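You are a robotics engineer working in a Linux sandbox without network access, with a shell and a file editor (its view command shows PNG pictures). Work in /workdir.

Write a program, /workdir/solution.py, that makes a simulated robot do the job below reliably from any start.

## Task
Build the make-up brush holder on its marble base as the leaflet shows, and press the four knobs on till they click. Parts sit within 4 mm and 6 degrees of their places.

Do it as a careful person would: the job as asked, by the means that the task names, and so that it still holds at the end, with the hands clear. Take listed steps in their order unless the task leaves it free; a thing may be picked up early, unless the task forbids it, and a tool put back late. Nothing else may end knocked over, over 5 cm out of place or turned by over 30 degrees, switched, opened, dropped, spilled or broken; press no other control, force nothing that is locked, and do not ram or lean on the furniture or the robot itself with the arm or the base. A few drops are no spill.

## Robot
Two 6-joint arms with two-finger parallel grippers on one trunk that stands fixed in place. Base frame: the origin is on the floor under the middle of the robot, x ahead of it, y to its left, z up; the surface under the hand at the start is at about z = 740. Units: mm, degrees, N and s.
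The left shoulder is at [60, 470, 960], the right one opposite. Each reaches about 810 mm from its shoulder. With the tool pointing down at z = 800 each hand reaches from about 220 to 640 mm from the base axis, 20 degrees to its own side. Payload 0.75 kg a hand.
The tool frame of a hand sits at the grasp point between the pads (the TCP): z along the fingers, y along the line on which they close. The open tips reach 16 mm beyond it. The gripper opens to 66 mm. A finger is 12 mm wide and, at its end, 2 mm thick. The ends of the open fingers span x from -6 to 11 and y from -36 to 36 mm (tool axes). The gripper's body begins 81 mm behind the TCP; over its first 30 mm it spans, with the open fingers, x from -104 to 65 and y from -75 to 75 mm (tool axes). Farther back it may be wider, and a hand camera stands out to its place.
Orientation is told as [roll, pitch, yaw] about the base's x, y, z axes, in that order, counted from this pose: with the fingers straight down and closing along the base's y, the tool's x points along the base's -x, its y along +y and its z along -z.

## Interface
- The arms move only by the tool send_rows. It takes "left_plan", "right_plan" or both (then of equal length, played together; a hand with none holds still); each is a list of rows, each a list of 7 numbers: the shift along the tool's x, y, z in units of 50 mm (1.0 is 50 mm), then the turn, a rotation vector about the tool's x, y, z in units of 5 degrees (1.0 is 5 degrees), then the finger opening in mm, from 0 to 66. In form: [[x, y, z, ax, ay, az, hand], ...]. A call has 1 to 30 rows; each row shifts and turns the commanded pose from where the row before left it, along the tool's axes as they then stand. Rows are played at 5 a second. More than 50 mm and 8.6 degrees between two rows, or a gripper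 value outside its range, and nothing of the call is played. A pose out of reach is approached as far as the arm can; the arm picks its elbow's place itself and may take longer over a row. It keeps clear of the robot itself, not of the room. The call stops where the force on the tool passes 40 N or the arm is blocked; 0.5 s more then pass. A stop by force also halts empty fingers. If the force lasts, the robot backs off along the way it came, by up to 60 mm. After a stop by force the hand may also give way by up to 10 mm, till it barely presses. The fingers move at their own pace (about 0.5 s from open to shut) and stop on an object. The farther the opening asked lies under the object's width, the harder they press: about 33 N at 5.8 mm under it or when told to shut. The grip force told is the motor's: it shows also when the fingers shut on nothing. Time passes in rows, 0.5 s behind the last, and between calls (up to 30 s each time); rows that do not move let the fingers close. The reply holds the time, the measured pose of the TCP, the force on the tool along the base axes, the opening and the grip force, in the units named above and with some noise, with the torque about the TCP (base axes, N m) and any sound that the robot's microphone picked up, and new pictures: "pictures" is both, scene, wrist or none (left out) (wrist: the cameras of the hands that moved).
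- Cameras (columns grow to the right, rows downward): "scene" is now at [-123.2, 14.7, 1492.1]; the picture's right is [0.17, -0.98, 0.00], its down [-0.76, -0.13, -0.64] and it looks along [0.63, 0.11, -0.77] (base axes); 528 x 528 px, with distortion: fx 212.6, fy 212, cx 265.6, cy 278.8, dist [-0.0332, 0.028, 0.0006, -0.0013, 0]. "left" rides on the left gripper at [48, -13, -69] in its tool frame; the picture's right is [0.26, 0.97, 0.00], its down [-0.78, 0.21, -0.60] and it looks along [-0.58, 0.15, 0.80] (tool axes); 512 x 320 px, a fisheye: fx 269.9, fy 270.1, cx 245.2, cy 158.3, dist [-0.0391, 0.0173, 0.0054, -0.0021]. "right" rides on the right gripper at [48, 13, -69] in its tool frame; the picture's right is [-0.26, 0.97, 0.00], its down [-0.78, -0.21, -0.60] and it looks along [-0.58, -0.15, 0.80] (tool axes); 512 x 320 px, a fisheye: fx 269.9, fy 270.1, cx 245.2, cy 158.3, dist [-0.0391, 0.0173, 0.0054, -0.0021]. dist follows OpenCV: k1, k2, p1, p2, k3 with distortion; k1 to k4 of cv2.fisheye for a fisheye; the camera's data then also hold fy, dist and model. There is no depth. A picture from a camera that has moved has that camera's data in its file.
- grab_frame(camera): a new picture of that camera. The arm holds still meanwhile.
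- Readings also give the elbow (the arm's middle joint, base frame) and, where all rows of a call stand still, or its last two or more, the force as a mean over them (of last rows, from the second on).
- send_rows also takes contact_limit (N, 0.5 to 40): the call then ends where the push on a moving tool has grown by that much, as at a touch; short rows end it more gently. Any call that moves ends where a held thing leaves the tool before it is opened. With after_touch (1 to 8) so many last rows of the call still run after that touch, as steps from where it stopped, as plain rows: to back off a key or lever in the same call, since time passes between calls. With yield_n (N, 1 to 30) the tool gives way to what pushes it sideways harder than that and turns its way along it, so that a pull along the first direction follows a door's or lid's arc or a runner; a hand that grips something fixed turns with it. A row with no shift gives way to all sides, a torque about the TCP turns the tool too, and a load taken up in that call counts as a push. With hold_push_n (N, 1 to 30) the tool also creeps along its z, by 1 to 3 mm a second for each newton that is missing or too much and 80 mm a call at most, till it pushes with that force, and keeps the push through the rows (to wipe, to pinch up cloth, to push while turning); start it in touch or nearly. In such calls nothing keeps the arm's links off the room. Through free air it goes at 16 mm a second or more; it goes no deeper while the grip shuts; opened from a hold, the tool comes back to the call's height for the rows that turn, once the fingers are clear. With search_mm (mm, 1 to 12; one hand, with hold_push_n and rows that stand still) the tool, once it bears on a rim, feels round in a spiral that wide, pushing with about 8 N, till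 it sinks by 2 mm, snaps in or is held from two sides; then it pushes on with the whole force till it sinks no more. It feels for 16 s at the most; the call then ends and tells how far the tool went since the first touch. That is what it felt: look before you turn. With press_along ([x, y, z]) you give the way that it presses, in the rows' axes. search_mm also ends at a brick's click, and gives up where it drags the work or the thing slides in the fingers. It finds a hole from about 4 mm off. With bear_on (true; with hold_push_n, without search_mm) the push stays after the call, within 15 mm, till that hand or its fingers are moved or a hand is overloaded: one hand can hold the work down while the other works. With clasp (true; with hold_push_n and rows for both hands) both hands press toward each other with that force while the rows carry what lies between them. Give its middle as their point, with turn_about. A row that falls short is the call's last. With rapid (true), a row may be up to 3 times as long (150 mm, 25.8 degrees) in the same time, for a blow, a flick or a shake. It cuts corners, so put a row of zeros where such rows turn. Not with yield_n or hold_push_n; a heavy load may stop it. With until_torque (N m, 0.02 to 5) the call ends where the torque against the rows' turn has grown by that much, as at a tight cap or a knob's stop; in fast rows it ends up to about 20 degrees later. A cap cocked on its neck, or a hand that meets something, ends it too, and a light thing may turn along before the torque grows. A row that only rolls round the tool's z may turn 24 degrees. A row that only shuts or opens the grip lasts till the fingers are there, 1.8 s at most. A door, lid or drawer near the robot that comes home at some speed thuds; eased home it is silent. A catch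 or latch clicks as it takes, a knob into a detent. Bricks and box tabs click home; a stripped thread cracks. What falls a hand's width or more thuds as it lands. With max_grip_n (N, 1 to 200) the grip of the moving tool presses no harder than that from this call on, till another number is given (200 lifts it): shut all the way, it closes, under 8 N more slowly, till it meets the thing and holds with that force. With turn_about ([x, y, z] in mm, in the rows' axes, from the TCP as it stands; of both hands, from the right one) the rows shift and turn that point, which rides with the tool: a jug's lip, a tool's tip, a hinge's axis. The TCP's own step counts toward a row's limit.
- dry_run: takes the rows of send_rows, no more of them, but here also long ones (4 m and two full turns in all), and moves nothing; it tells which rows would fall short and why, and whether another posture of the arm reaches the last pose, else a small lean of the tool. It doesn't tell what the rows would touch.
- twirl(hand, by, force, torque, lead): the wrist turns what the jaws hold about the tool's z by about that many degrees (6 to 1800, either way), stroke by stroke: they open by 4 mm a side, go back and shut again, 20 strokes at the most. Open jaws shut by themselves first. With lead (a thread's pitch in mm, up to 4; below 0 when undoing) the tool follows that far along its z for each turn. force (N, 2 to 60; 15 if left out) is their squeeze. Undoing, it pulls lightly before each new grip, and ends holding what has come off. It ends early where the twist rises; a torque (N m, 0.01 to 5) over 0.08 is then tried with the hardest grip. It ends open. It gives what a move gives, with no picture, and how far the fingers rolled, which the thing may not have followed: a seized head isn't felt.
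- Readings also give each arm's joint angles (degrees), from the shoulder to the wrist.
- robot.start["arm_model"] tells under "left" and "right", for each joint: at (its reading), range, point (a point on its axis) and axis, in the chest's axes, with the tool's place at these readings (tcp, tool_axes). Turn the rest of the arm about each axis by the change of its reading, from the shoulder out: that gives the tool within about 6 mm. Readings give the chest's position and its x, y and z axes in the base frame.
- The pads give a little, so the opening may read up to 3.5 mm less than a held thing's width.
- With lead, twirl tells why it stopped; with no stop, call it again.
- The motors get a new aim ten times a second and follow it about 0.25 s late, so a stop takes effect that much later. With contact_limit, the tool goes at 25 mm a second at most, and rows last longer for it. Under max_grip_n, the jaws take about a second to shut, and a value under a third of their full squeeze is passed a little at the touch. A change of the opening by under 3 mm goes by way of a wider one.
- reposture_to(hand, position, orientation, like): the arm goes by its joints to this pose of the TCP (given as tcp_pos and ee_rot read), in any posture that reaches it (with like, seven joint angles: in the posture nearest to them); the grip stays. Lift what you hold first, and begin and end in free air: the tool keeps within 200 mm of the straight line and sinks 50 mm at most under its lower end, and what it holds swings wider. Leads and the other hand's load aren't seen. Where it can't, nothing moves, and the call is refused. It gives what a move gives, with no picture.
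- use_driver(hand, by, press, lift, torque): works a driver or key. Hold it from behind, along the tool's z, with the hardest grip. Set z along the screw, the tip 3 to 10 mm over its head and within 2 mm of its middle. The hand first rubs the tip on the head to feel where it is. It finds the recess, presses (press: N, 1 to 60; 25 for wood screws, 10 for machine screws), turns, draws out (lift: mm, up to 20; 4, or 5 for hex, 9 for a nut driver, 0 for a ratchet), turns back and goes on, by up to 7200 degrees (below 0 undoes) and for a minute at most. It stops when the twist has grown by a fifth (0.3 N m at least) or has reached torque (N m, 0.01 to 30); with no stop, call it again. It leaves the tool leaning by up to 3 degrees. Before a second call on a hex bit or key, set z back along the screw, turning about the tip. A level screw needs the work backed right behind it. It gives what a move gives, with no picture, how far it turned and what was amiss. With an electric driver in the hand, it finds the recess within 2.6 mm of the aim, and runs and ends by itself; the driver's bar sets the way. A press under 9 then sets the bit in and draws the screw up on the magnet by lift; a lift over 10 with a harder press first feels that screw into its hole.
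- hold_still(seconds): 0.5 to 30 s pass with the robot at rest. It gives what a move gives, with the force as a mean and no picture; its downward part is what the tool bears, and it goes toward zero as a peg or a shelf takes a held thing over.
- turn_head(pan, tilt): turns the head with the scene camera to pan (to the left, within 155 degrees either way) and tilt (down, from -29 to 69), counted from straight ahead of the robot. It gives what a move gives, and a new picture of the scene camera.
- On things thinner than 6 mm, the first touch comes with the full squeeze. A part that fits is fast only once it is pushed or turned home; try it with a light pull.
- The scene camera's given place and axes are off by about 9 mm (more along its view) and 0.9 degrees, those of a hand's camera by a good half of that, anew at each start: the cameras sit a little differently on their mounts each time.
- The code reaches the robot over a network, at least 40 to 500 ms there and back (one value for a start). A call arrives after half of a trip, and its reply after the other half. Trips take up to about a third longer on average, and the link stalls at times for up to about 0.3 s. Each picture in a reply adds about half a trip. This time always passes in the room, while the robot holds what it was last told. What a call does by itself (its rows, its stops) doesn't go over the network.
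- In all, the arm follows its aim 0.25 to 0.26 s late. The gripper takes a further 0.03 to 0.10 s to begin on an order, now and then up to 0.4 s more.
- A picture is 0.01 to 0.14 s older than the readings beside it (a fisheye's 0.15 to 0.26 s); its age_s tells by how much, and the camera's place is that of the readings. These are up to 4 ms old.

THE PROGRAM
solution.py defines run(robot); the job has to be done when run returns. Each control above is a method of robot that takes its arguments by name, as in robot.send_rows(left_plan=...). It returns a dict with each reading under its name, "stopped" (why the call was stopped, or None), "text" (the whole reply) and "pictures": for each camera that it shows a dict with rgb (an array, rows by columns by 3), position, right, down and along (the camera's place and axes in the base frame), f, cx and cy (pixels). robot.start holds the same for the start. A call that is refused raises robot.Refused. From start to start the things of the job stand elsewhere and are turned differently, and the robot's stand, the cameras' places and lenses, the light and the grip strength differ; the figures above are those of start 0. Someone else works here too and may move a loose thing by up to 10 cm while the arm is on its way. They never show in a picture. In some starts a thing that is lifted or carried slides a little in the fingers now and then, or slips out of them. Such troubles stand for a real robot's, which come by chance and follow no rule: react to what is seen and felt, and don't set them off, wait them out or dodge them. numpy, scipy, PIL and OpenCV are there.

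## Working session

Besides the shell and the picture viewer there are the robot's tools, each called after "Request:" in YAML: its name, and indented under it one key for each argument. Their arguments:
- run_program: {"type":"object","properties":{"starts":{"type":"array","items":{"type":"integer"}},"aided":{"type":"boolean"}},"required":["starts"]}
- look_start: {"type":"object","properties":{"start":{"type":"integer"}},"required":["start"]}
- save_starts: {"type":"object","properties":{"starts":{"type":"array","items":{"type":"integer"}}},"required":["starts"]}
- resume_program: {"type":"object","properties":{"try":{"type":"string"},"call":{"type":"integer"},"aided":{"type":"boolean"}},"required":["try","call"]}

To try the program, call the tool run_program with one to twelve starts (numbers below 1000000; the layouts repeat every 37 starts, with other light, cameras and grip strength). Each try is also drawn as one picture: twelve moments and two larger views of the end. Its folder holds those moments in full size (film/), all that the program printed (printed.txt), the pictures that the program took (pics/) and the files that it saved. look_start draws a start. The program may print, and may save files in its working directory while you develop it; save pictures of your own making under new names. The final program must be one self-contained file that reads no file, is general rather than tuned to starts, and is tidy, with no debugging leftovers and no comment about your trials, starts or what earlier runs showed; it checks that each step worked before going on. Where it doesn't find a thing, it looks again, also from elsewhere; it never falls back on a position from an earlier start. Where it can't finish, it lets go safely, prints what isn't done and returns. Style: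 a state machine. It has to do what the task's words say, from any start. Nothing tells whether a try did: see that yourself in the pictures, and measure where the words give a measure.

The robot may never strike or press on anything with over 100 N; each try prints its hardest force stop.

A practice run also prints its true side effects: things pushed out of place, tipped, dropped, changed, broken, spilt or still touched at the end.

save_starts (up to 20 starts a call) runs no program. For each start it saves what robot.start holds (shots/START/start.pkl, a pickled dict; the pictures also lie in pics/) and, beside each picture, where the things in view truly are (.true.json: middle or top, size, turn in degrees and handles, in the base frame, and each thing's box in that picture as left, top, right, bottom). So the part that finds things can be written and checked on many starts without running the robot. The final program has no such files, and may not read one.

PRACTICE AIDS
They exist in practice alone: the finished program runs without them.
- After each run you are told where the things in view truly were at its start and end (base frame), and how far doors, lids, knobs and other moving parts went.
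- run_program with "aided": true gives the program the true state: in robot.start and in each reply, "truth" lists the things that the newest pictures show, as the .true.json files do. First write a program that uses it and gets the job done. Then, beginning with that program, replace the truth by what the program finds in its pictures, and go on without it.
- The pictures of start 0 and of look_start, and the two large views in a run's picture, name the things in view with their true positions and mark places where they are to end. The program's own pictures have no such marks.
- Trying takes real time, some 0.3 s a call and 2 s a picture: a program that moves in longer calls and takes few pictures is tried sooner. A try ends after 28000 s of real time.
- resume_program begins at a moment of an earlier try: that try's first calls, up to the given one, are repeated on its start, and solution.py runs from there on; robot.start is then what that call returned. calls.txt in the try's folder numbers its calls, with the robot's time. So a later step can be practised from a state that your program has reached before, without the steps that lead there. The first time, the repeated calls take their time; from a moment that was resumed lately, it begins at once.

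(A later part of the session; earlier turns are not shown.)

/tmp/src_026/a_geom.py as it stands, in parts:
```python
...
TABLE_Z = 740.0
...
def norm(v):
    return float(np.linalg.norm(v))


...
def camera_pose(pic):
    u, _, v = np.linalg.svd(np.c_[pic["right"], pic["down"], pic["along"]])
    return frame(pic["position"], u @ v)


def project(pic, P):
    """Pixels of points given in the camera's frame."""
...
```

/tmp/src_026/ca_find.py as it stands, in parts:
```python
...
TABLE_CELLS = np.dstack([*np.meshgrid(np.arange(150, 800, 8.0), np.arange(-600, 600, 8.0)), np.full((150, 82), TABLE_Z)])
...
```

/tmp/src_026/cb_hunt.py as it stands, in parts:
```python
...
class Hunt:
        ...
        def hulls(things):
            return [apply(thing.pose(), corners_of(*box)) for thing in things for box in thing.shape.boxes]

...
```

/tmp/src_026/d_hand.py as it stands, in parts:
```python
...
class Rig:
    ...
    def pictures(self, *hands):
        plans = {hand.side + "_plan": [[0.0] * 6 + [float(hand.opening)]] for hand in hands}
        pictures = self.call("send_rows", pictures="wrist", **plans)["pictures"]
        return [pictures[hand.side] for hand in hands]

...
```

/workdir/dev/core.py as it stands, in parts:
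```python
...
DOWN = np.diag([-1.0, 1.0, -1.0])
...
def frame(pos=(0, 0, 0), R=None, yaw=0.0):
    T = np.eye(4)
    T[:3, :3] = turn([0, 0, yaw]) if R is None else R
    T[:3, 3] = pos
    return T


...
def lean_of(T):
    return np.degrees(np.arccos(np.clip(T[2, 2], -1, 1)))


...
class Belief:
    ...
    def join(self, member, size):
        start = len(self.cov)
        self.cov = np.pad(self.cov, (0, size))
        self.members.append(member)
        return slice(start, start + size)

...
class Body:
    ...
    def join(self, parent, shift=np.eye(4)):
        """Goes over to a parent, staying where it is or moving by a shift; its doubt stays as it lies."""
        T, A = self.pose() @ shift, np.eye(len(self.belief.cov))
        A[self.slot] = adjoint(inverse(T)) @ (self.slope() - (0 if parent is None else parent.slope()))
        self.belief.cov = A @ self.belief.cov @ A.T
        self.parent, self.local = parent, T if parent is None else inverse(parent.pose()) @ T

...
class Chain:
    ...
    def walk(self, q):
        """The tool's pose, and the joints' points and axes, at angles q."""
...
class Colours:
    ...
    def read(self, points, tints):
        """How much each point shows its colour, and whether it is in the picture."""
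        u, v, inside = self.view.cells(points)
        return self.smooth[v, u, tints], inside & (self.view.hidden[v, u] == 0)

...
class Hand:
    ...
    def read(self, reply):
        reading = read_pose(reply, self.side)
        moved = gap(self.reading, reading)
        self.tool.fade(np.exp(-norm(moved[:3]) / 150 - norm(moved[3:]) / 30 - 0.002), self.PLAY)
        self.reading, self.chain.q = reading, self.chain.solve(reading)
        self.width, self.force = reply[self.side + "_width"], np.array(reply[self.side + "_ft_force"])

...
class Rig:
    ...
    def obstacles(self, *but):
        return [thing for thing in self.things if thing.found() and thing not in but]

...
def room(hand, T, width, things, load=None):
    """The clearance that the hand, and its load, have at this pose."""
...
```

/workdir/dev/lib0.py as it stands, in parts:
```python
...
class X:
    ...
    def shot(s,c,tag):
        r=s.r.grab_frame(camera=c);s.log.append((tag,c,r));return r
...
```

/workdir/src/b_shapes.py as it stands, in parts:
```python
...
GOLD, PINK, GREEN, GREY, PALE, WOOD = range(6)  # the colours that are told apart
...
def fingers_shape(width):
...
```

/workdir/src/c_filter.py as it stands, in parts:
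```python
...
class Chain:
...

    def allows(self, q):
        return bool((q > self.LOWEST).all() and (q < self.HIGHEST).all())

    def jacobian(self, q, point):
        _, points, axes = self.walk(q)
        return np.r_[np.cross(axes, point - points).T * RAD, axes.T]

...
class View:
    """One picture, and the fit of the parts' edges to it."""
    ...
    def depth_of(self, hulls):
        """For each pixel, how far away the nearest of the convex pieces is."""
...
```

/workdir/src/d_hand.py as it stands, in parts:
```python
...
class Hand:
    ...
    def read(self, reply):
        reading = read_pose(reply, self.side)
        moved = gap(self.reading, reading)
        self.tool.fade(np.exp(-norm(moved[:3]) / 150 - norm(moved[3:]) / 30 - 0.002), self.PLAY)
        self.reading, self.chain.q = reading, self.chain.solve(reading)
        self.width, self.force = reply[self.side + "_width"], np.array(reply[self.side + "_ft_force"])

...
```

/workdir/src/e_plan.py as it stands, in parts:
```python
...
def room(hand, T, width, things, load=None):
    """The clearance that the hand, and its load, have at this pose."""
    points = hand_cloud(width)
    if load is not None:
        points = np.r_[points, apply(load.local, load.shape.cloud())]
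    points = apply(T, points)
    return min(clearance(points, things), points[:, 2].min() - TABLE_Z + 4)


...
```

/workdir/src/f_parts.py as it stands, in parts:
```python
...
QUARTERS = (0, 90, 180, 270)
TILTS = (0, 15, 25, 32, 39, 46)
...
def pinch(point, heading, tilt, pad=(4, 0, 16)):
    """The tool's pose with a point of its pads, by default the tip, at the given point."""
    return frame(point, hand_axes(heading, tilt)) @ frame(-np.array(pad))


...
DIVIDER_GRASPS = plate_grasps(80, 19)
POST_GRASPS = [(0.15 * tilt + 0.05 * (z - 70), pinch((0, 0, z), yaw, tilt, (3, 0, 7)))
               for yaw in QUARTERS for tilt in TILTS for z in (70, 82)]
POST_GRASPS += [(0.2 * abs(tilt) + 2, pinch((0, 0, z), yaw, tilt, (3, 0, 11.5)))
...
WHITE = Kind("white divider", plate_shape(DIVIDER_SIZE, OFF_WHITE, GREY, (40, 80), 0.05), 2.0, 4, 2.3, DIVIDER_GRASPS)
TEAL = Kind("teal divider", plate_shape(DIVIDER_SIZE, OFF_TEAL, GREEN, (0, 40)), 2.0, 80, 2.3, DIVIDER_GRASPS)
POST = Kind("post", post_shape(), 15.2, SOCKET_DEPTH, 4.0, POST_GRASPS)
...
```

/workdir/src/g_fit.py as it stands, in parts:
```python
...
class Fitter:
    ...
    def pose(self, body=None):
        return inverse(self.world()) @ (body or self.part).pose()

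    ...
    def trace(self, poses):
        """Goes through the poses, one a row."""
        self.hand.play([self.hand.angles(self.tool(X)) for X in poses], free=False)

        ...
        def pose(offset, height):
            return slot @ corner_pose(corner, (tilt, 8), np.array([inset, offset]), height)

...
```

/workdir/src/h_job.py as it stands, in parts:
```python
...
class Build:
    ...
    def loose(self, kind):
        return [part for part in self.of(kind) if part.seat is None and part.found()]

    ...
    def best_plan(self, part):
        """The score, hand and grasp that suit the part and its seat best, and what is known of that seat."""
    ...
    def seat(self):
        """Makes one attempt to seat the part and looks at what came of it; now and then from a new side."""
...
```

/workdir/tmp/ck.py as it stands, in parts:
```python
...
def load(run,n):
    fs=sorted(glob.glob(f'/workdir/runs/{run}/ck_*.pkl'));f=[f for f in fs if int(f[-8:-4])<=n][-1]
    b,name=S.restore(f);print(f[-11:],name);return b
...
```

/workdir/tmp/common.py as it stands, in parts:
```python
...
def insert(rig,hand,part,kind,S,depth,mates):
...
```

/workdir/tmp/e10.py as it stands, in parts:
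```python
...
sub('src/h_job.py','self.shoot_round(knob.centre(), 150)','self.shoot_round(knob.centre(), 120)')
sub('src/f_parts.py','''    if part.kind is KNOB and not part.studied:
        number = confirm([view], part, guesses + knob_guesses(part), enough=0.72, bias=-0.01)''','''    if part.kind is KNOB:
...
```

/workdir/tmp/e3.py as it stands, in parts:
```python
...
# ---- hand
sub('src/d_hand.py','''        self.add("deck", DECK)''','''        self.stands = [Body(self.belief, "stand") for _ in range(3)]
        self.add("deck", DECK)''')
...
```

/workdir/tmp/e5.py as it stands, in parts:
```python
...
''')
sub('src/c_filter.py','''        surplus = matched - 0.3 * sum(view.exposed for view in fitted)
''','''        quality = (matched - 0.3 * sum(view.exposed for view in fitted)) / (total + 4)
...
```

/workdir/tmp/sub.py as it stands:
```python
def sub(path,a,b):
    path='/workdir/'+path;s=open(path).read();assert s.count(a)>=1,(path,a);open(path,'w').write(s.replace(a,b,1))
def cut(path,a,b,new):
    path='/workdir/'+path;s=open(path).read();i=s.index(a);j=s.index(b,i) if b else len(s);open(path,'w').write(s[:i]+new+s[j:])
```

View /tmp/m.jpg

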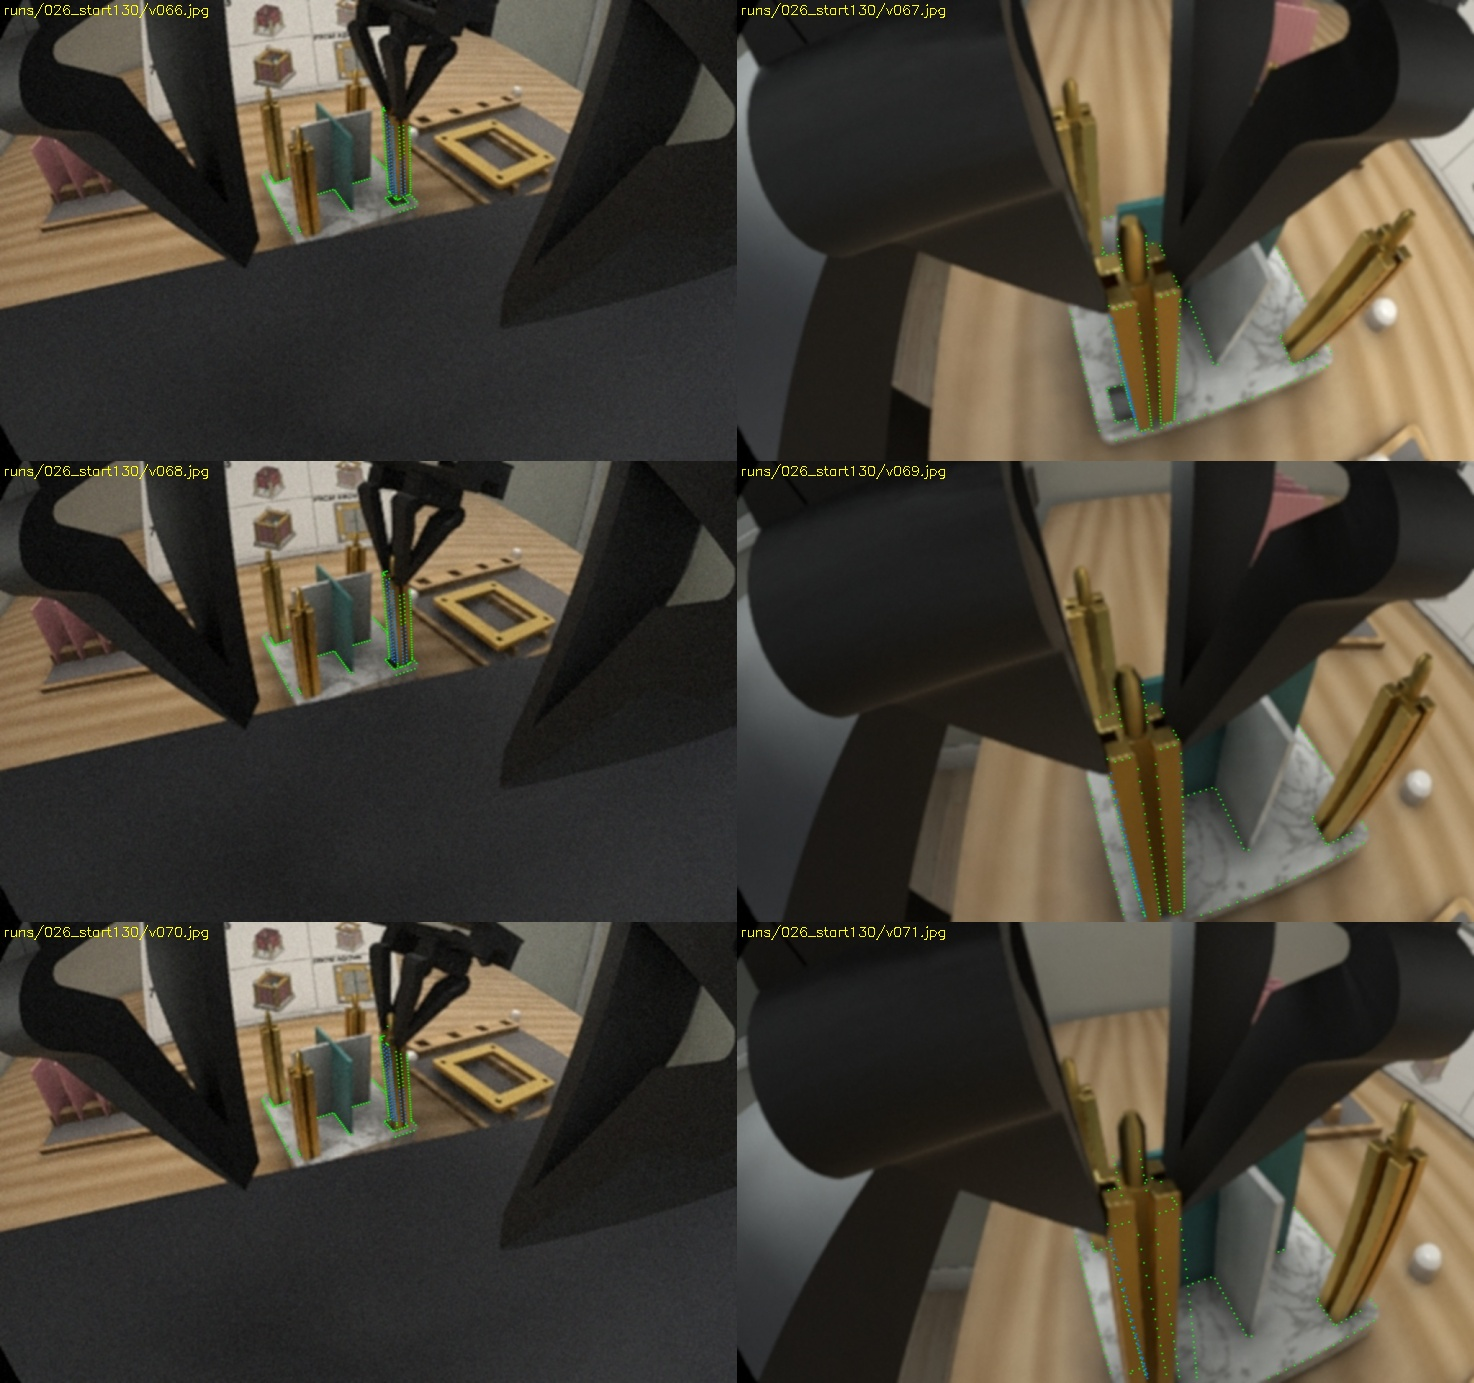

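```bash
cd /workdir && python dev/build.py tmp/dbg.py; grep -n "^POST_HALF\|POST_BODY =\|POST_BODY,\|^FINGER_HULLS" -A0 src/b_shapes.py; sed -n '/^FINGER_HULLS/,/^def /p' src/b_shapes.py | head -12; cd tmp; cat > t43.py <<'E'
from ck import *
import re,io,contextlib
for run in sys.argv[1:]:
    log=open(f'/workdir/runs/{run}/log.txt').read();out=run[4:]
    for ck in re.findall(r'\[(\d+) \d+s\] pick post',log)[:4]:
        with contextlib.redirect_stdout(io.StringIO()):b=load(run,int(ck))
        part=b.loose(POST)[0];out+=' |'
        for z in (46,58,70,82):
            POST.grasps=sorted([(0.15*t,pinch((0,0,z),yaw,t,(3,0,7))) for yaw in QUARTERS for t in TILTS],key=lambda o:o[0])
            score,_,hand,g,seat,*_=b.best_plan(part)
            out+=' none' if g is None else ' %4.1f/%d/%.0f'%(score,round(lean_of(g@frame(R=DOWN))),min(9,room(hand,b.base.pose()@seat@g,25.2,b.rig.obstacles(part))))
    print(out,flush=True)
E
(python t43.py 026_start{130,114,118,119} > /tmp/o1 2>&1 &  python t43.py 026_start{83,121,122,127} > /tmp/o2 2>&1; wait); cat /tmp/o1 /tmp/o2
```

```text
21:POST_HALF, POST_BODY, POST_HEIGHT, PIN_RADIUS = 7.85, 95.0, 112.0, 2.9
--
255:FINGER_HULLS = ([(7, 0, 16), (-1, 0, 16), (9, 2.2, 16), (-1, 2.2, 16), (19, 5, -38), (20, 25, -38),
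FINGER_HULLS = ([(7, 0, 16), (-1, 0, 16), (9, 2.2, 16), (-1, 2.2, 16), (19, 5, -38), (20, 25, -38),
                 (-20, 5, -38), (-20, 25, -38)],
                [(x, y, z) for y in (5, 29) for x, z in ((19, -38), (26, -45), (28, -53), (24, -60), (20, -62),
                                                         (-26, -62), (-20, -38))],
                [(x, y, z) for x in (-26, 20) for y in (6, 32) for z in (-60, -85)])
BODY_HULLS = ([(x, y, z) for x in (-22, 22) for y in (-75, 75) for z in (-81, -110)],
              [(x, y, z) for x in (-30, 30) for y in (-32, 32) for z in (-81, -230)],
              [(x, y, z) for x in (-106, -30) for y in (-26, 26) for z in (-81, -140)],
              [(x, y, z) for x in (22, 68) for y in (-28, 28) for z in (-58, -100)])


def finger_hulls(width):
start130 |  4.8/25/9  6.8/25/5  9.7/32/9 10.3/32/9 | -1.4/32/-0  0.2/32/1  5.6/32/6  7.2/39/7 |  6.1/25/-0 11.4/15/9 12.3/25/9 12.4/15/9 | 13.8/15/7 16.2/0/9 16.2/0/9 16.2/0/9
start114 |  1.3/32/-0  3.0/32/1  8.6/32/9  9.2/32/9 |  2.1/32/0  3.9/32/1  9.4/32/9 10.0/32/9 | 11.8/15/7 14.4/15/9 14.4/15/9 14.4/15/9 | 14.1/15/8 16.5/0/9 16.5/0/9 16.5/0/9
start118 |  2.4/32/9  4.8/25/5  9.4/32/9 10.0/32/9 |  4.7/32/-0  9.6/25/5 11.7/32/9 11.7/32/9 | 14.2/15/6 14.2/15/9 14.2/15/9 14.2/15/9 | 11.6/0/4 14.5/0/5 15.8/0/9 16.3/0/9
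start119 |  0.4/39/0  1.1/39/0  7.5/39/7  8.2/39/9 |  3.3/32/-0  7.9/25/5 11.0/32/9 11.6/32/9 | 10.6/15/8 14.0/15/9 14.0/15/9 14.0/15/9 | 14.2/15/8 14.2/15/9 14.2/15/9 14.2/15/9
start83 | -3.7/39/0 -3.7/39/0  1.8/39/6  2.7/46/9 |  2.3/39/0  3.0/39/0  9.4/39/6 10.0/39/9 |  9.7/25/9 12.8/25/9 12.8/25/9 12.8/25/9 | 14.5/15/7 14.5/15/9 14.5/15/9 14.5/15/9
start121 | -0.9/39/0  8.3/25/5 11.4/32/9 11.6/32/9 | -3.1/39/0 10.5/25/5 11.9/32/9 12.4/25/9 | 11.9/15/7 14.3/15/9 14.3/15/9 14.3/15/9 | 14.5/15/8 15.9/0/9 16.4/0/9 16.7/0/9
start122 |  2.2/32/0  6.7/25/5  9.4/39/7  9.8/32/9 |  7.2/15/1 13.0/15/9 13.6/15/9 14.0/15/9 |  9.9/15/2 13.7/15/9 13.7/15/9 13.7/15/9 | 14.7/0/4 16.2/0/9 16.2/0/9 16.2/0/9
start127 |  6.2/32/9  6.9/32/9  8.4/32/9  9.0/32/9 |  0.8/46/9  1.6/46/9  2.4/46/9  3.1/46/9 | -1.9/39/0 -1.2/39/0  5.2/39/7  5.9/39/9 | 13.0/25/9 13.0/25/9 13.0/25/9 13.0/25/9
```

```bash
cd /workdir && python - <<'E'
import sys;sys.path.insert(0,'tmp')
from sub import *
sub('src/f_parts.py','''POST_GRASPS = [(0.15 * tilt + 0.05 * (z - 70), pinch((0, 0, z), yaw, tilt, (3, 0, 7)))
               for yaw in QUARTERS for tilt in TILTS for z in (70, 82)]''','''POST_GRASPS = [(0.15 * (tilt + z - 70), pinch((0, 0, z), yaw, tilt, (3, 0, 7)))
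               for yaw in QUARTERS for tilt in TILTS for z in (60, 70, 82)]''')
E
cat dev/build.py; cat > tmp/lint.py <<'E'
import ast,re,glob,collections
src=''.join(open(f).read() for f in sorted(glob.glob('/workdir/src/*.py')))
for f in sorted(glob.glob('/workdir/src/*.py')):
    for n,l in enumerate(open(f),1):
        if len(l.rstrip('\n'))>120:print(f[13:],n,len(l)-1,l.strip())
t=ast.parse(src)
loads=collections.Counter(n.id for n in ast.walk(t) if isinstance(n,ast.Name) and isinstance(n.ctx,ast.Load))
attrs=collections.Counter(n.attr for n in ast.walk(t) if isinstance(n,ast.Attribute) and isinstance(n.ctx,ast.Load))
for n in ast.walk(t):
    if isinstance(n,(ast.FunctionDef,ast.ClassDef)) and not loads[n.name] and not attrs[n.name] and not n.name.startswith('__'):print('unused def',n.name)
    if isinstance(n,ast.Name) and isinstance(n.ctx,ast.Store) and not loads[n.id] and not attrs[n.id] and n.id!='_':print('unused name',n.id)
    if isinstance(n,ast.Attribute) and isinstance(n.ctx,ast.Store) and not attrs[n.attr]:print('unused attr',n.attr)
    if isinstance(n,(ast.Import,ast.ImportFrom)):
        for a in n.names:
            if not loads[a.asname or a.name]:print('unused import',a.name)
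    if isinstance(n,ast.FunctionDef):
        used={m.id for m in ast.walk(n) if isinstance(m,ast.Name) and isinstance(m.ctx,ast.Load)}
        for a in n.args.args:
            if a.arg not in used and a.arg!='self':print('unused arg',n.name,a.arg)
        for m in ast.walk(n):
            if isinstance(m,ast.Name) and isinstance(m.ctx,ast.Store) and m.id not in used and m.id!='_':print('unused local',n.name,m.id)
E
python tmp/lint.py; sed -n 1,30p src/a_geom.py
```

```text
import sys,glob
parts=sorted(glob.glob('/workdir/src/*.py'))
s=''.join(open(p).read() for p in parts)
open('/workdir/dev/core.py','w').write(s)
if len(sys.argv)>1:
    open('/workdir/solution.py','w').write(s+''.join('\n\n'+open(p).read() for p in sys.argv[1:] if p!='final'))
ca_find.py 5 121 TABLE_CELLS = np.dstack([*np.meshgrid(np.arange(150, 800, 8.0), np.arange(-600, 600, 8.0)), np.full((150, 82), TABLE_Z)])
ca_find.py 76 122 tried = places[:, None] + self.view.rng.normal(0, width, (16, 3)) * (1, 1, 0.7) * (np.arange(16) > 0)[:, None]
cb_hunt.py 26 125 return np.where(twins | shot.glare & (self.tint != GREY), 0, np.minimum(view.depth, view.depth_of(hulls(known)) + 8))
d_hand.py 187 126 return [View(pic, hand.camera, self.obstacles(), self.hulls(hand)) for hand, pic in zip(hands, self.pictures(*hands))]
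f_parts.py 18 143 high it may stand there; need is the share of its edges that must show. Grasps are pairs of a cost and the tool's pose in the part's frame.
f_parts.py 89 122 free = spare > 0 and min(6, *(room(hand, backed(G, back), part.kind.opening, things) for back in (0, 25, 50)))
g_fit.py 236 122 f.trace([pose(0.5, 4 - 5 * t, 1, 17 * t) for t in steps] + [pose(-0.5, -1 - 2 * t, 1 - t, 17 * t) for t in steps])
h_job.py 47 121 places = np.array(list(itertools.product(range(250, 560, 10), range(-30, 230, 10), here[2] + np.arange(-28, 29, 7))))
h_job.py 189 122 return min((hand for hand in self.rig.hands if not hand.load), key=lambda hand: norm(hand.chain.shoulder - place))
unused def camera_pose
unused arg room hand
unused def allows
unused attr force
"""Builds the make-up brush holder: dividers, posts, panes, frame and knobs on the marble base."""
import contextlib
import heapq
import itertools

import cv2
import numpy as np
from scipy.spatial import ConvexHull
from scipy.spatial.transform import Rotation

# ---------------------------------------------------------------- geometry

TABLE_Z = 740.0
DOWN = np.diag([-1.0, 1.0, -1.0])
UP = np.array([0.0, 0.0, 1.0])
RAD = np.pi / 180


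def turn(vec):
    """Rotation matrix of a rotation vector in degrees."""
    return cv2.Rodrigues(np.asarray(vec, float) * RAD)[0]


def turn_of(R):
    """Rotation vector, in degrees, of a rotation matrix."""
    return Rotation.from_matrix(R).as_rotvec(degrees=True)


def frame(pos=(0, 0, 0), R=None, yaw=0.0):
    T = np.eye(4)
```

```bash
cd /workdir && cat src/ca_find.py src/cb_hunt.py; sed -n '/^def camera_pose/,/^def /p' src/a_geom.py; grep -n "room(" src/*.py | cut -c1-60
```

```text
# ---------------------------------------------------------------- finding things by their colours

TABLE_CELLS = np.dstack([*np.meshgrid(np.arange(150, 800, 8.0), np.arange(-600, 600, 8.0)), np.full((150, 82), TABLE_Z)])


def ramp(x, zero, one):
    return np.clip((x - zero) / (one - zero), 0, 1)


class Colours:
    """A picture's pixels sorted by colour, reckoned from the table's wood as that camera shows it."""

    def __init__(self, view, woods):
        self.view = view
        logs = np.log(cv2.GaussianBlur(view.image, (0, 0), 0.7) + 6)
        if view.camera not in woods:
            uv = view.pixels(TABLE_CELLS[20:-20, 20:-12])
            woods[view.camera] = np.median(sample(logs, uv)[sample(view.hidden, uv, True, 1) == 0], 0)
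        red, light, blue = np.moveaxis(logs - woods[view.camera], -1, 0)
        red, blue = red - light, blue - light
        grey = ramp(abs(red + 0.18), 0.17, 0.09) * ramp(blue, 0.08, 0.17)
        maps = [ramp(blue, -0.12, -0.26), ramp(red, 0.0, 0.1) * ramp(blue, 0.08, 0.17), ramp(red, -0.26, -0.4), grey,
                grey * ramp(light, -0.1, 0.2), ramp(np.hypot(red, blue), 0.12, 0.08) * ramp(light, -0.6, -0.4)]
        self.maps = np.dstack(maps) * (view.hidden == 0)[..., None]
        self.glare = (light > 0.15) & (red < -0.04)
        self.smooth = np.dstack([cv2.GaussianBlur(m, (0, 0), 1.3) for m in maps])

    def read(self, points, tints):
        """How much each point shows its colour, and whether it is in the picture."""
        u, v, inside = self.view.cells(points)
        return self.smooth[v, u, tints], inside & (self.view.hidden[v, u] == 0)

    def score(self, dots, places):
        """From 0 to 1, how well the dots match at each place (x, y, yaw)."""
        xy = places[:, :1] + 1j * places[:, 1:2] + np.exp(1j * RAD * places[:, 2:]) * (dots[:, 0] + 1j * dots[:, 1])
        points = np.stack([xy.real, xy.imag, np.broadcast_to(dots[:, 2], xy.shape)], -1)
        values, seen = self.read(points, dots[:, 3].astype(int))
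        weights = dots[:, 4]
        match = np.where(seen, values, np.where(weights > 0, 0.45, 0.25)) @ weights
        return match / weights[weights > 0].sum()

    def shows(self, body):
        """Whether the picture has the body's colour where it should be; None if that place is hidden."""
        dots = body.shape.dots[body.shape.dots[:, 4] > 0]
        points = apply(body.pose(), dots[:, :3])
        values, seen = self.read(points, np.where(dots[:, 3] == PALE, GREY, dots[:, 3]).astype(int))
        seen &= ~blocked(self.view.camera.place(), points, [b for b in self.view.bodies if b is not body])
        return bool(values[seen].mean() > 0.3) if seen.sum() > 1 else None

    def seeds(self, dots, count):
        """Random places that put one of the dots on a pixel of its colour."""
        rng, C, places = self.view.rng, self.view.camera.pose(), [np.zeros((0, 3))]
        marks = dots[dots[:, 4] > 0]
        for tint in np.unique(marks[:, 3]):
            pixels = np.argwhere(self.maps[..., int(tint)] > 0.5)[:, ::-1]
            if len(pixels):
                dot = rng.choice(marks[marks[:, 3] == tint], count)
                ray = rays(self.view.pic, rng.choice(pixels, count)) @ C[:3, :3].T
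                hit = C[:3, 3] + ray * ((dot[:, 2] - C[2, 3]) / np.minimum(ray[:, 2], -0.01))[:, None]
                yaw = rng.uniform(-180, 180, count)
                xy = hit[:, 0] + 1j * hit[:, 1] - np.exp(1j * RAD * yaw) * (dot[:, 0] + 1j * dot[:, 1])
                places.append(np.c_[xy.real, xy.imag, yaw])
        return np.concatenate(places)

    def spot(self, dots, allowed, least):
        """The distinct places (x, y, yaw) at which the dots match, best first."""
        places = self.seeds(dots, 16000)
        places = places[(abs(places[:, :2] - (520, 0)) < (380, 640)).all(1)]
        places = (places if allowed is None else places[allowed(places)])[:12000]
        places = distinct(places[np.argsort(-self.score(dots, places))][:1500], 12.0, 60)
        if not len(places):
            return places
        for width in (8.0, 6.0, 4.0, 3.0, 2.0, 1.0):
            tried = places[:, None] + self.view.rng.normal(0, width, (16, 3)) * (1, 1, 0.7) * (np.arange(16) > 0)[:, None]
            scores = self.score(dots, tried.reshape(-1, 3)).reshape(-1, 16)
            places, best = tried[np.arange(len(places)), scores.argmax(1)], scores.max(1)
        return distinct(places[np.argsort(-best)][:(best > least).sum()], 16.0, 12)

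    def knobs(self, shape):
        """The places (x, y) of small pale things with no pale thing beside them."""
        return self.spot(shape.dots + (0, 0, TABLE_Z + 3, 0, 0), None, 0.88)[:, :2]

    def table(self):
        """Points of bare table."""
        values, seen = self.read(TABLE_CELLS, WOOD)
        bare = cv2.morphologyEx((seen & (values > 0.7)).astype(np.uint8), cv2.MORPH_OPEN, np.ones((5, 5), np.uint8))
        return TABLE_CELLS[bare > 0][:, :2]


def distinct(places, apart, most):
    kept = []
    while len(places) and len(kept) < most:
        kept.append(places[0])
        places = places[np.linalg.norm(places[:, :2] - places[0, :2], axis=1) > apart]
    return np.reshape(kept, (-1, 3))


def locate(colours, body, members, height=0.0, allowed=None):
    """Finds a thing that stands on the table by its colours, then by the edges of it and of what it holds."""
    view, belief = colours.view, body.belief
    pieces = [(body.shape.dots, np.eye(4))] + [(member.shape.dots, member.local) for member in members]
    dots = np.concatenate([np.c_[apply(raised(TABLE_Z + height) @ T, d[:, :3]), d[:, 3:]] for d, T in pieces])
    edged = [piece for piece in (body, *members) if len(piece.shape.rows)]
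    before, saved = (body.parent, body.placed, view.bodies), belief.save()
    view.bodies = list({*view.bodies, body, *members})
    for x, y, yaw in colours.spot(dots, allowed, 0.6)[:4]:
        body.put(None, frame((x, y, TABLE_Z + height), yaw=yaw), [4, 4, 0.4, 0.15, 0.15, 2.5])
        if view.fit(edged, need=0.42, least=0.25 * body_share(edged)):
            if body in edged or sum(colours.shows(member) is True for member in members) >= 0.6 * len(members):
                return True
        belief.restore(saved)
    body.parent, body.placed, view.bodies = before
    return False


def body_share(bodies):
    """The weight of edges that a clear view of the bodies would give."""
    return sum(0.4 * body.shape.rows[:, 18].sum() for body in bodies)


# ---------------------------------------------------------------- finding a part that lies anyhow

class Hunt:
    """Seeks a part, in any pose, where several views show its colour and no known thing accounts for it."""

    TURNS = Rotation.create_group("O").as_matrix()

    def __init__(self, shots, part, known):
        self.shots, self.part, self.rng = shots, part, np.random.default_rng(0)
        self.tint, self.middle = int(part.shape.dots[0, 3]), part.shape.centroid()
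        self.dots = part.shape.filling(self.rng, 70) - self.middle
        self.depths = [self.depth_of(shot, known) for shot in shots]
        for shot in shots:
            shot.view.bodies = known

    def depth_of(self, shot, known):
        """How far the view is free; not at all in glare, or where a known thing has a like colour."""
        def hulls(things):
            return [apply(thing.pose(), corners_of(*box)) for thing in things for box in thing.shape.boxes]

        view, alike = shot.view, (GREY, PALE) if self.tint == GREY else (self.tint,)
        twins = view.depth_of(hulls(thing for thing in known if np.isin(thing.shape.dots[:1, 3], alike).any()))
        twins = cv2.erode(twins, np.ones((5, 5), np.uint8)) < view.FAR
        return np.where(twins | shot.glare & (self.tint != GREY), 0, np.minimum(view.depth, view.depth_of(hulls(known)) + 8))

    def evidence(self, points):
        """From 0 to 1, how much the views together show the colour at each point."""
        product = 1.0
        for shot, depth in zip(self.shots, self.depths):
            u, v, inside = shot.view.cells(points)
            seen = inside & (depth[v, u] > np.linalg.norm(points - shot.view.camera.place(), axis=-1))
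            product = product * np.where(seen, 0.03 + 0.97 * shot.smooth[v, u, self.tint], 0.45)
        return product ** (1 / len(self.shots)) * (points[..., 2] > TABLE_Z - 2)

    def score(self, turns, places):
        return self.evidence(self.dots @ np.swapaxes(turns, -1, -2) + places[..., None, :]).mean(-1)

    def poses(self, centre, reach):
        """Poses at which the part fills its colour best."""
        rng = self.rng
        points = rng.uniform((-reach, -reach, 0), (reach, reach, 130), (200000, 3)) + (*centre[:2], TABLE_Z)
        values = self.evidence(points)
        points = points[values > max(0.55, 0.7 * values.max())]
        if not len(points):
            return []
        turns = Rotation.from_quat(rng.normal(size=(6000, 4))).as_matrix()
        places = rng.choice(points, 6000) - np.einsum("nij,nj->ni", turns, rng.choice(self.dots, 6000))
        best = np.argsort(-self.score(turns, places))[:40]
        turns, places, each = turns[best], places[best], np.arange(40)
        for width in np.geomspace(8, 0.7, 22):
            steps = rng.normal(0, width, (40, 20, 6)) * (np.arange(20) > 0)[:, None]
            tried = Rotation.from_rotvec(steps[..., 3:].reshape(-1, 3) * 1.6, degrees=True).as_matrix()
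            turns, places = tried.reshape(40, 20, 3, 3) @ turns[:, None], places[:, None] + steps[..., :3]
            scores = self.score(turns, places)
            turns, places, scores = (values[each, scores.argmax(1)] for values in (turns, places, scores))
        poses = []
        for k in np.argsort(-scores)[:min(3, (scores > 0.52).sum())]:
            twins = turns[k] @ self.TURNS
            twins = twins[self.score(twins, places[k]) > scores[k] - 0.15]
            poses += [frame(places[k], R) @ frame(-self.middle) for R in twins]
        return poses

    def find(self, centre, reach):
        """Places the part at the pose whose edges match best. False if none does."""
        part, views, belief = self.part, [shot.view for shot in self.shots], self.part.belief
        start, parent, best, most = belief.save(), part.parent, None, 4.0
        for T in self.poses(centre, reach):
            belief.restore(start)
            part.put(None, T, np.zeros(6))
            part.loosen([3, 3, 3, 4, 4, 10], T @ frame(self.middle))
            fitted = [view for view in views if view.fit([part], need=0.36)]
            surplus = sum((view.support - 0.3) * view.exposed for view in fitted) * (1 + 0.02 * T[2, 2])
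            if len(fitted) > 1 and surplus > most:
                best, most = belief.save(), surplus
        belief.restore(best or start)
        part.parent = None if best else parent
        return best is not None
def camera_pose(pic):
    u, _, v = np.linalg.svd(np.c_[pic["right"], pic["down"], pic["along"]])
    return frame(pic["position"], u @ v)


def project(pic, P):
src/e_plan.py:57:def room(hand, T, width, things, load=None)
src/e_plan.py:80:        return min(room(hand, T, hand.width
src/e_plan.py:153:                if room(hand, T, 66.0, thi
src/f_parts.py:89:            free = spare > 0 and min(6, *(
src/f_parts.py:105:                least = min(free, room(ha
src/g_fit.py:250:        return corner[:2] @ wrist + 2 * min
src/h_job.py:39:        if min(room(hand, backed(T @ grasp, 
src/h_job.py:405:            if room(hand, hand.pose(), hand
```

```bash
cd /workdir && python - <<'E'
import sys,re,glob;sys.path.insert(0,'tmp')
from sub import *
cut('src/a_geom.py','def camera_pose(pic):','def project(pic, P):','')
cut('src/c_filter.py','    def allows(self, q):','    def jacobian(','')
sub('src/d_hand.py','''self.width, self.force = reply[self.side + "_width"], np.array(reply[self.side + "_ft_force"])''','''self.width = reply[self.side + "_width"]''')
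for f in glob.glob('src/*.py'):
    s=open(f).read();t=re.sub(r'\broom\((f\.)?hand, ','room(',s)
    if t!=s:open(f,'w').write(t)
sub('src/e_plan.py','The clearance that the hand, and its load, have','The clearance that a hand, and its load, have')
sub('src/ca_find.py','TABLE_CELLS = np.dstack([*np.meshgrid(np.arange(150, 800, 8.0), np.arange(-600, 600, 8.0)), np.full((150, 82), TABLE_Z)])','TABLE_CELLS = np.concatenate(np.meshgrid(np.arange(150, 800, 8.0), np.arange(-600, 600, 8.0), [TABLE_Z]), -1)')
sub('src/ca_find.py','''            tried = places[:, None] + self.view.rng.normal(0, width, (16, 3)) * (1, 1, 0.7) * (np.arange(16) > 0)[:, None]
''','''            steps = self.view.rng.normal(0, width, (16, 3)) * (1, 1, 0.7) * (np.arange(16) > 0)[:, None]
            tried = places[:, None] + steps
''')
sub('src/cb_hunt.py','''        return np.where(twins | shot.glare & (self.tint != GREY), 0, np.minimum(view.depth, view.depth_of(hulls(known)) + 8))
''','''        free = np.minimum(view.depth, view.depth_of(hulls(known)) + 8)
        return np.where(twins | shot.glare & (self.tint != GREY), 0, free)
''')
sub('src/d_hand.py','''        return [View(pic, hand.camera, self.obstacles(), self.hulls(hand)) for hand, pic in zip(hands, self.pictures(*hands))]
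''','''        pictures = self.pictures(*hands)
        return [View(pic, hand.camera, self.obstacles(), self.hulls(hand)) for hand, pic in zip(hands, pictures)]
''')
sub('src/f_parts.py',"that must show. Grasps are","that must show.\n    Grasps are")
sub('src/g_fit.py','''        f.trace([pose(0.5, 4 - 5 * t, 1, 17 * t) for t in steps] + [pose(-0.5, -1 - 2 * t, 1 - t, 17 * t) for t in steps])
''','''        f.trace([pose(0.5, 4 - 5 * t, 1, 17 * t) for t in steps]
                + [pose(-0.5, -1 - 2 * t, 1 - t, 17 * t) for t in steps])
''')
sub('src/h_job.py','''    places = np.array(list(itertools.product(range(250, 560, 10), range(-30, 230, 10), here[2] + np.arange(-28, 29, 7))))
''','''    yaws = here[2] + np.arange(-28, 29, 7)
    places = np.array(list(itertools.product(range(250, 560, 10), range(-30, 230, 10), yaws)))
''')
sub('src/h_job.py','''        return min((hand for hand in self.rig.hands if not hand.load), key=lambda hand: norm(hand.chain.shoulder - place))
''','''        empty = [hand for hand in self.rig.hands if not hand.load]
        return min(empty, key=lambda hand: norm(hand.chain.shoulder - place))
''')
E
python tmp/lint.py; grep -n "room(" src/*.py | cut -c1-130; python dev/build.py tmp/dbg.py; cd tmp; python -c "
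from ck import *
old=np.dstack([*np.meshgrid(np.arange(150, 800, 8.0), np.arange(-600, 600, 8.0)), np.full((150, 82), TABLE_Z)])
print(TABLE_CELLS.shape,abs(old-TABLE_CELLS).max(),WHITE.need,TEAL.need,WHITE.shape.faint,fingers_shape(30).faint)
b=load('026_start130',238)
for t in b.rig.things:t.shape.faint=.09
print(b.best_plan(b.loose(POST)[0])[0])"; cp -r /workdir/src /tmp/src_027
```

```text
src/e_plan.py:57:def room(T, width, things, load=None):
src/e_plan.py:80:        return min(room(T, hand.width, things, hand.load), arm_gap(arm_spheres(hand, T), spheres))
src/e_plan.py:153:                if room(T, 66.0, things, hand.load) > 25:
src/f_parts.py:90:            free = spare > 0 and min(6, *(room(backed(G, back), part.kind.opening, things) for back in (0, 25, 5
src/f_parts.py:106:                least = min(free, room(X, kind.width + 10, things))
src/g_fit.py:251:        return corner[:2] @ wrist + 2 * min(ease(f.hand, T), 8) + 3 * min(room(T, f.hand.width, things), 4)
src/h_job.py:39:        if min(room(backed(T @ grasp, back), 18, things) for T in path for back in (0, 40)) > 4:
src/h_job.py:407:            if room(hand.pose(), hand.width, self.rig.obstacles()) < 15:
(150, 82, 3) 0.0 0.24 0.3 0.05 0.09
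ck_0238.pkl fetch
17.723951741648264
```

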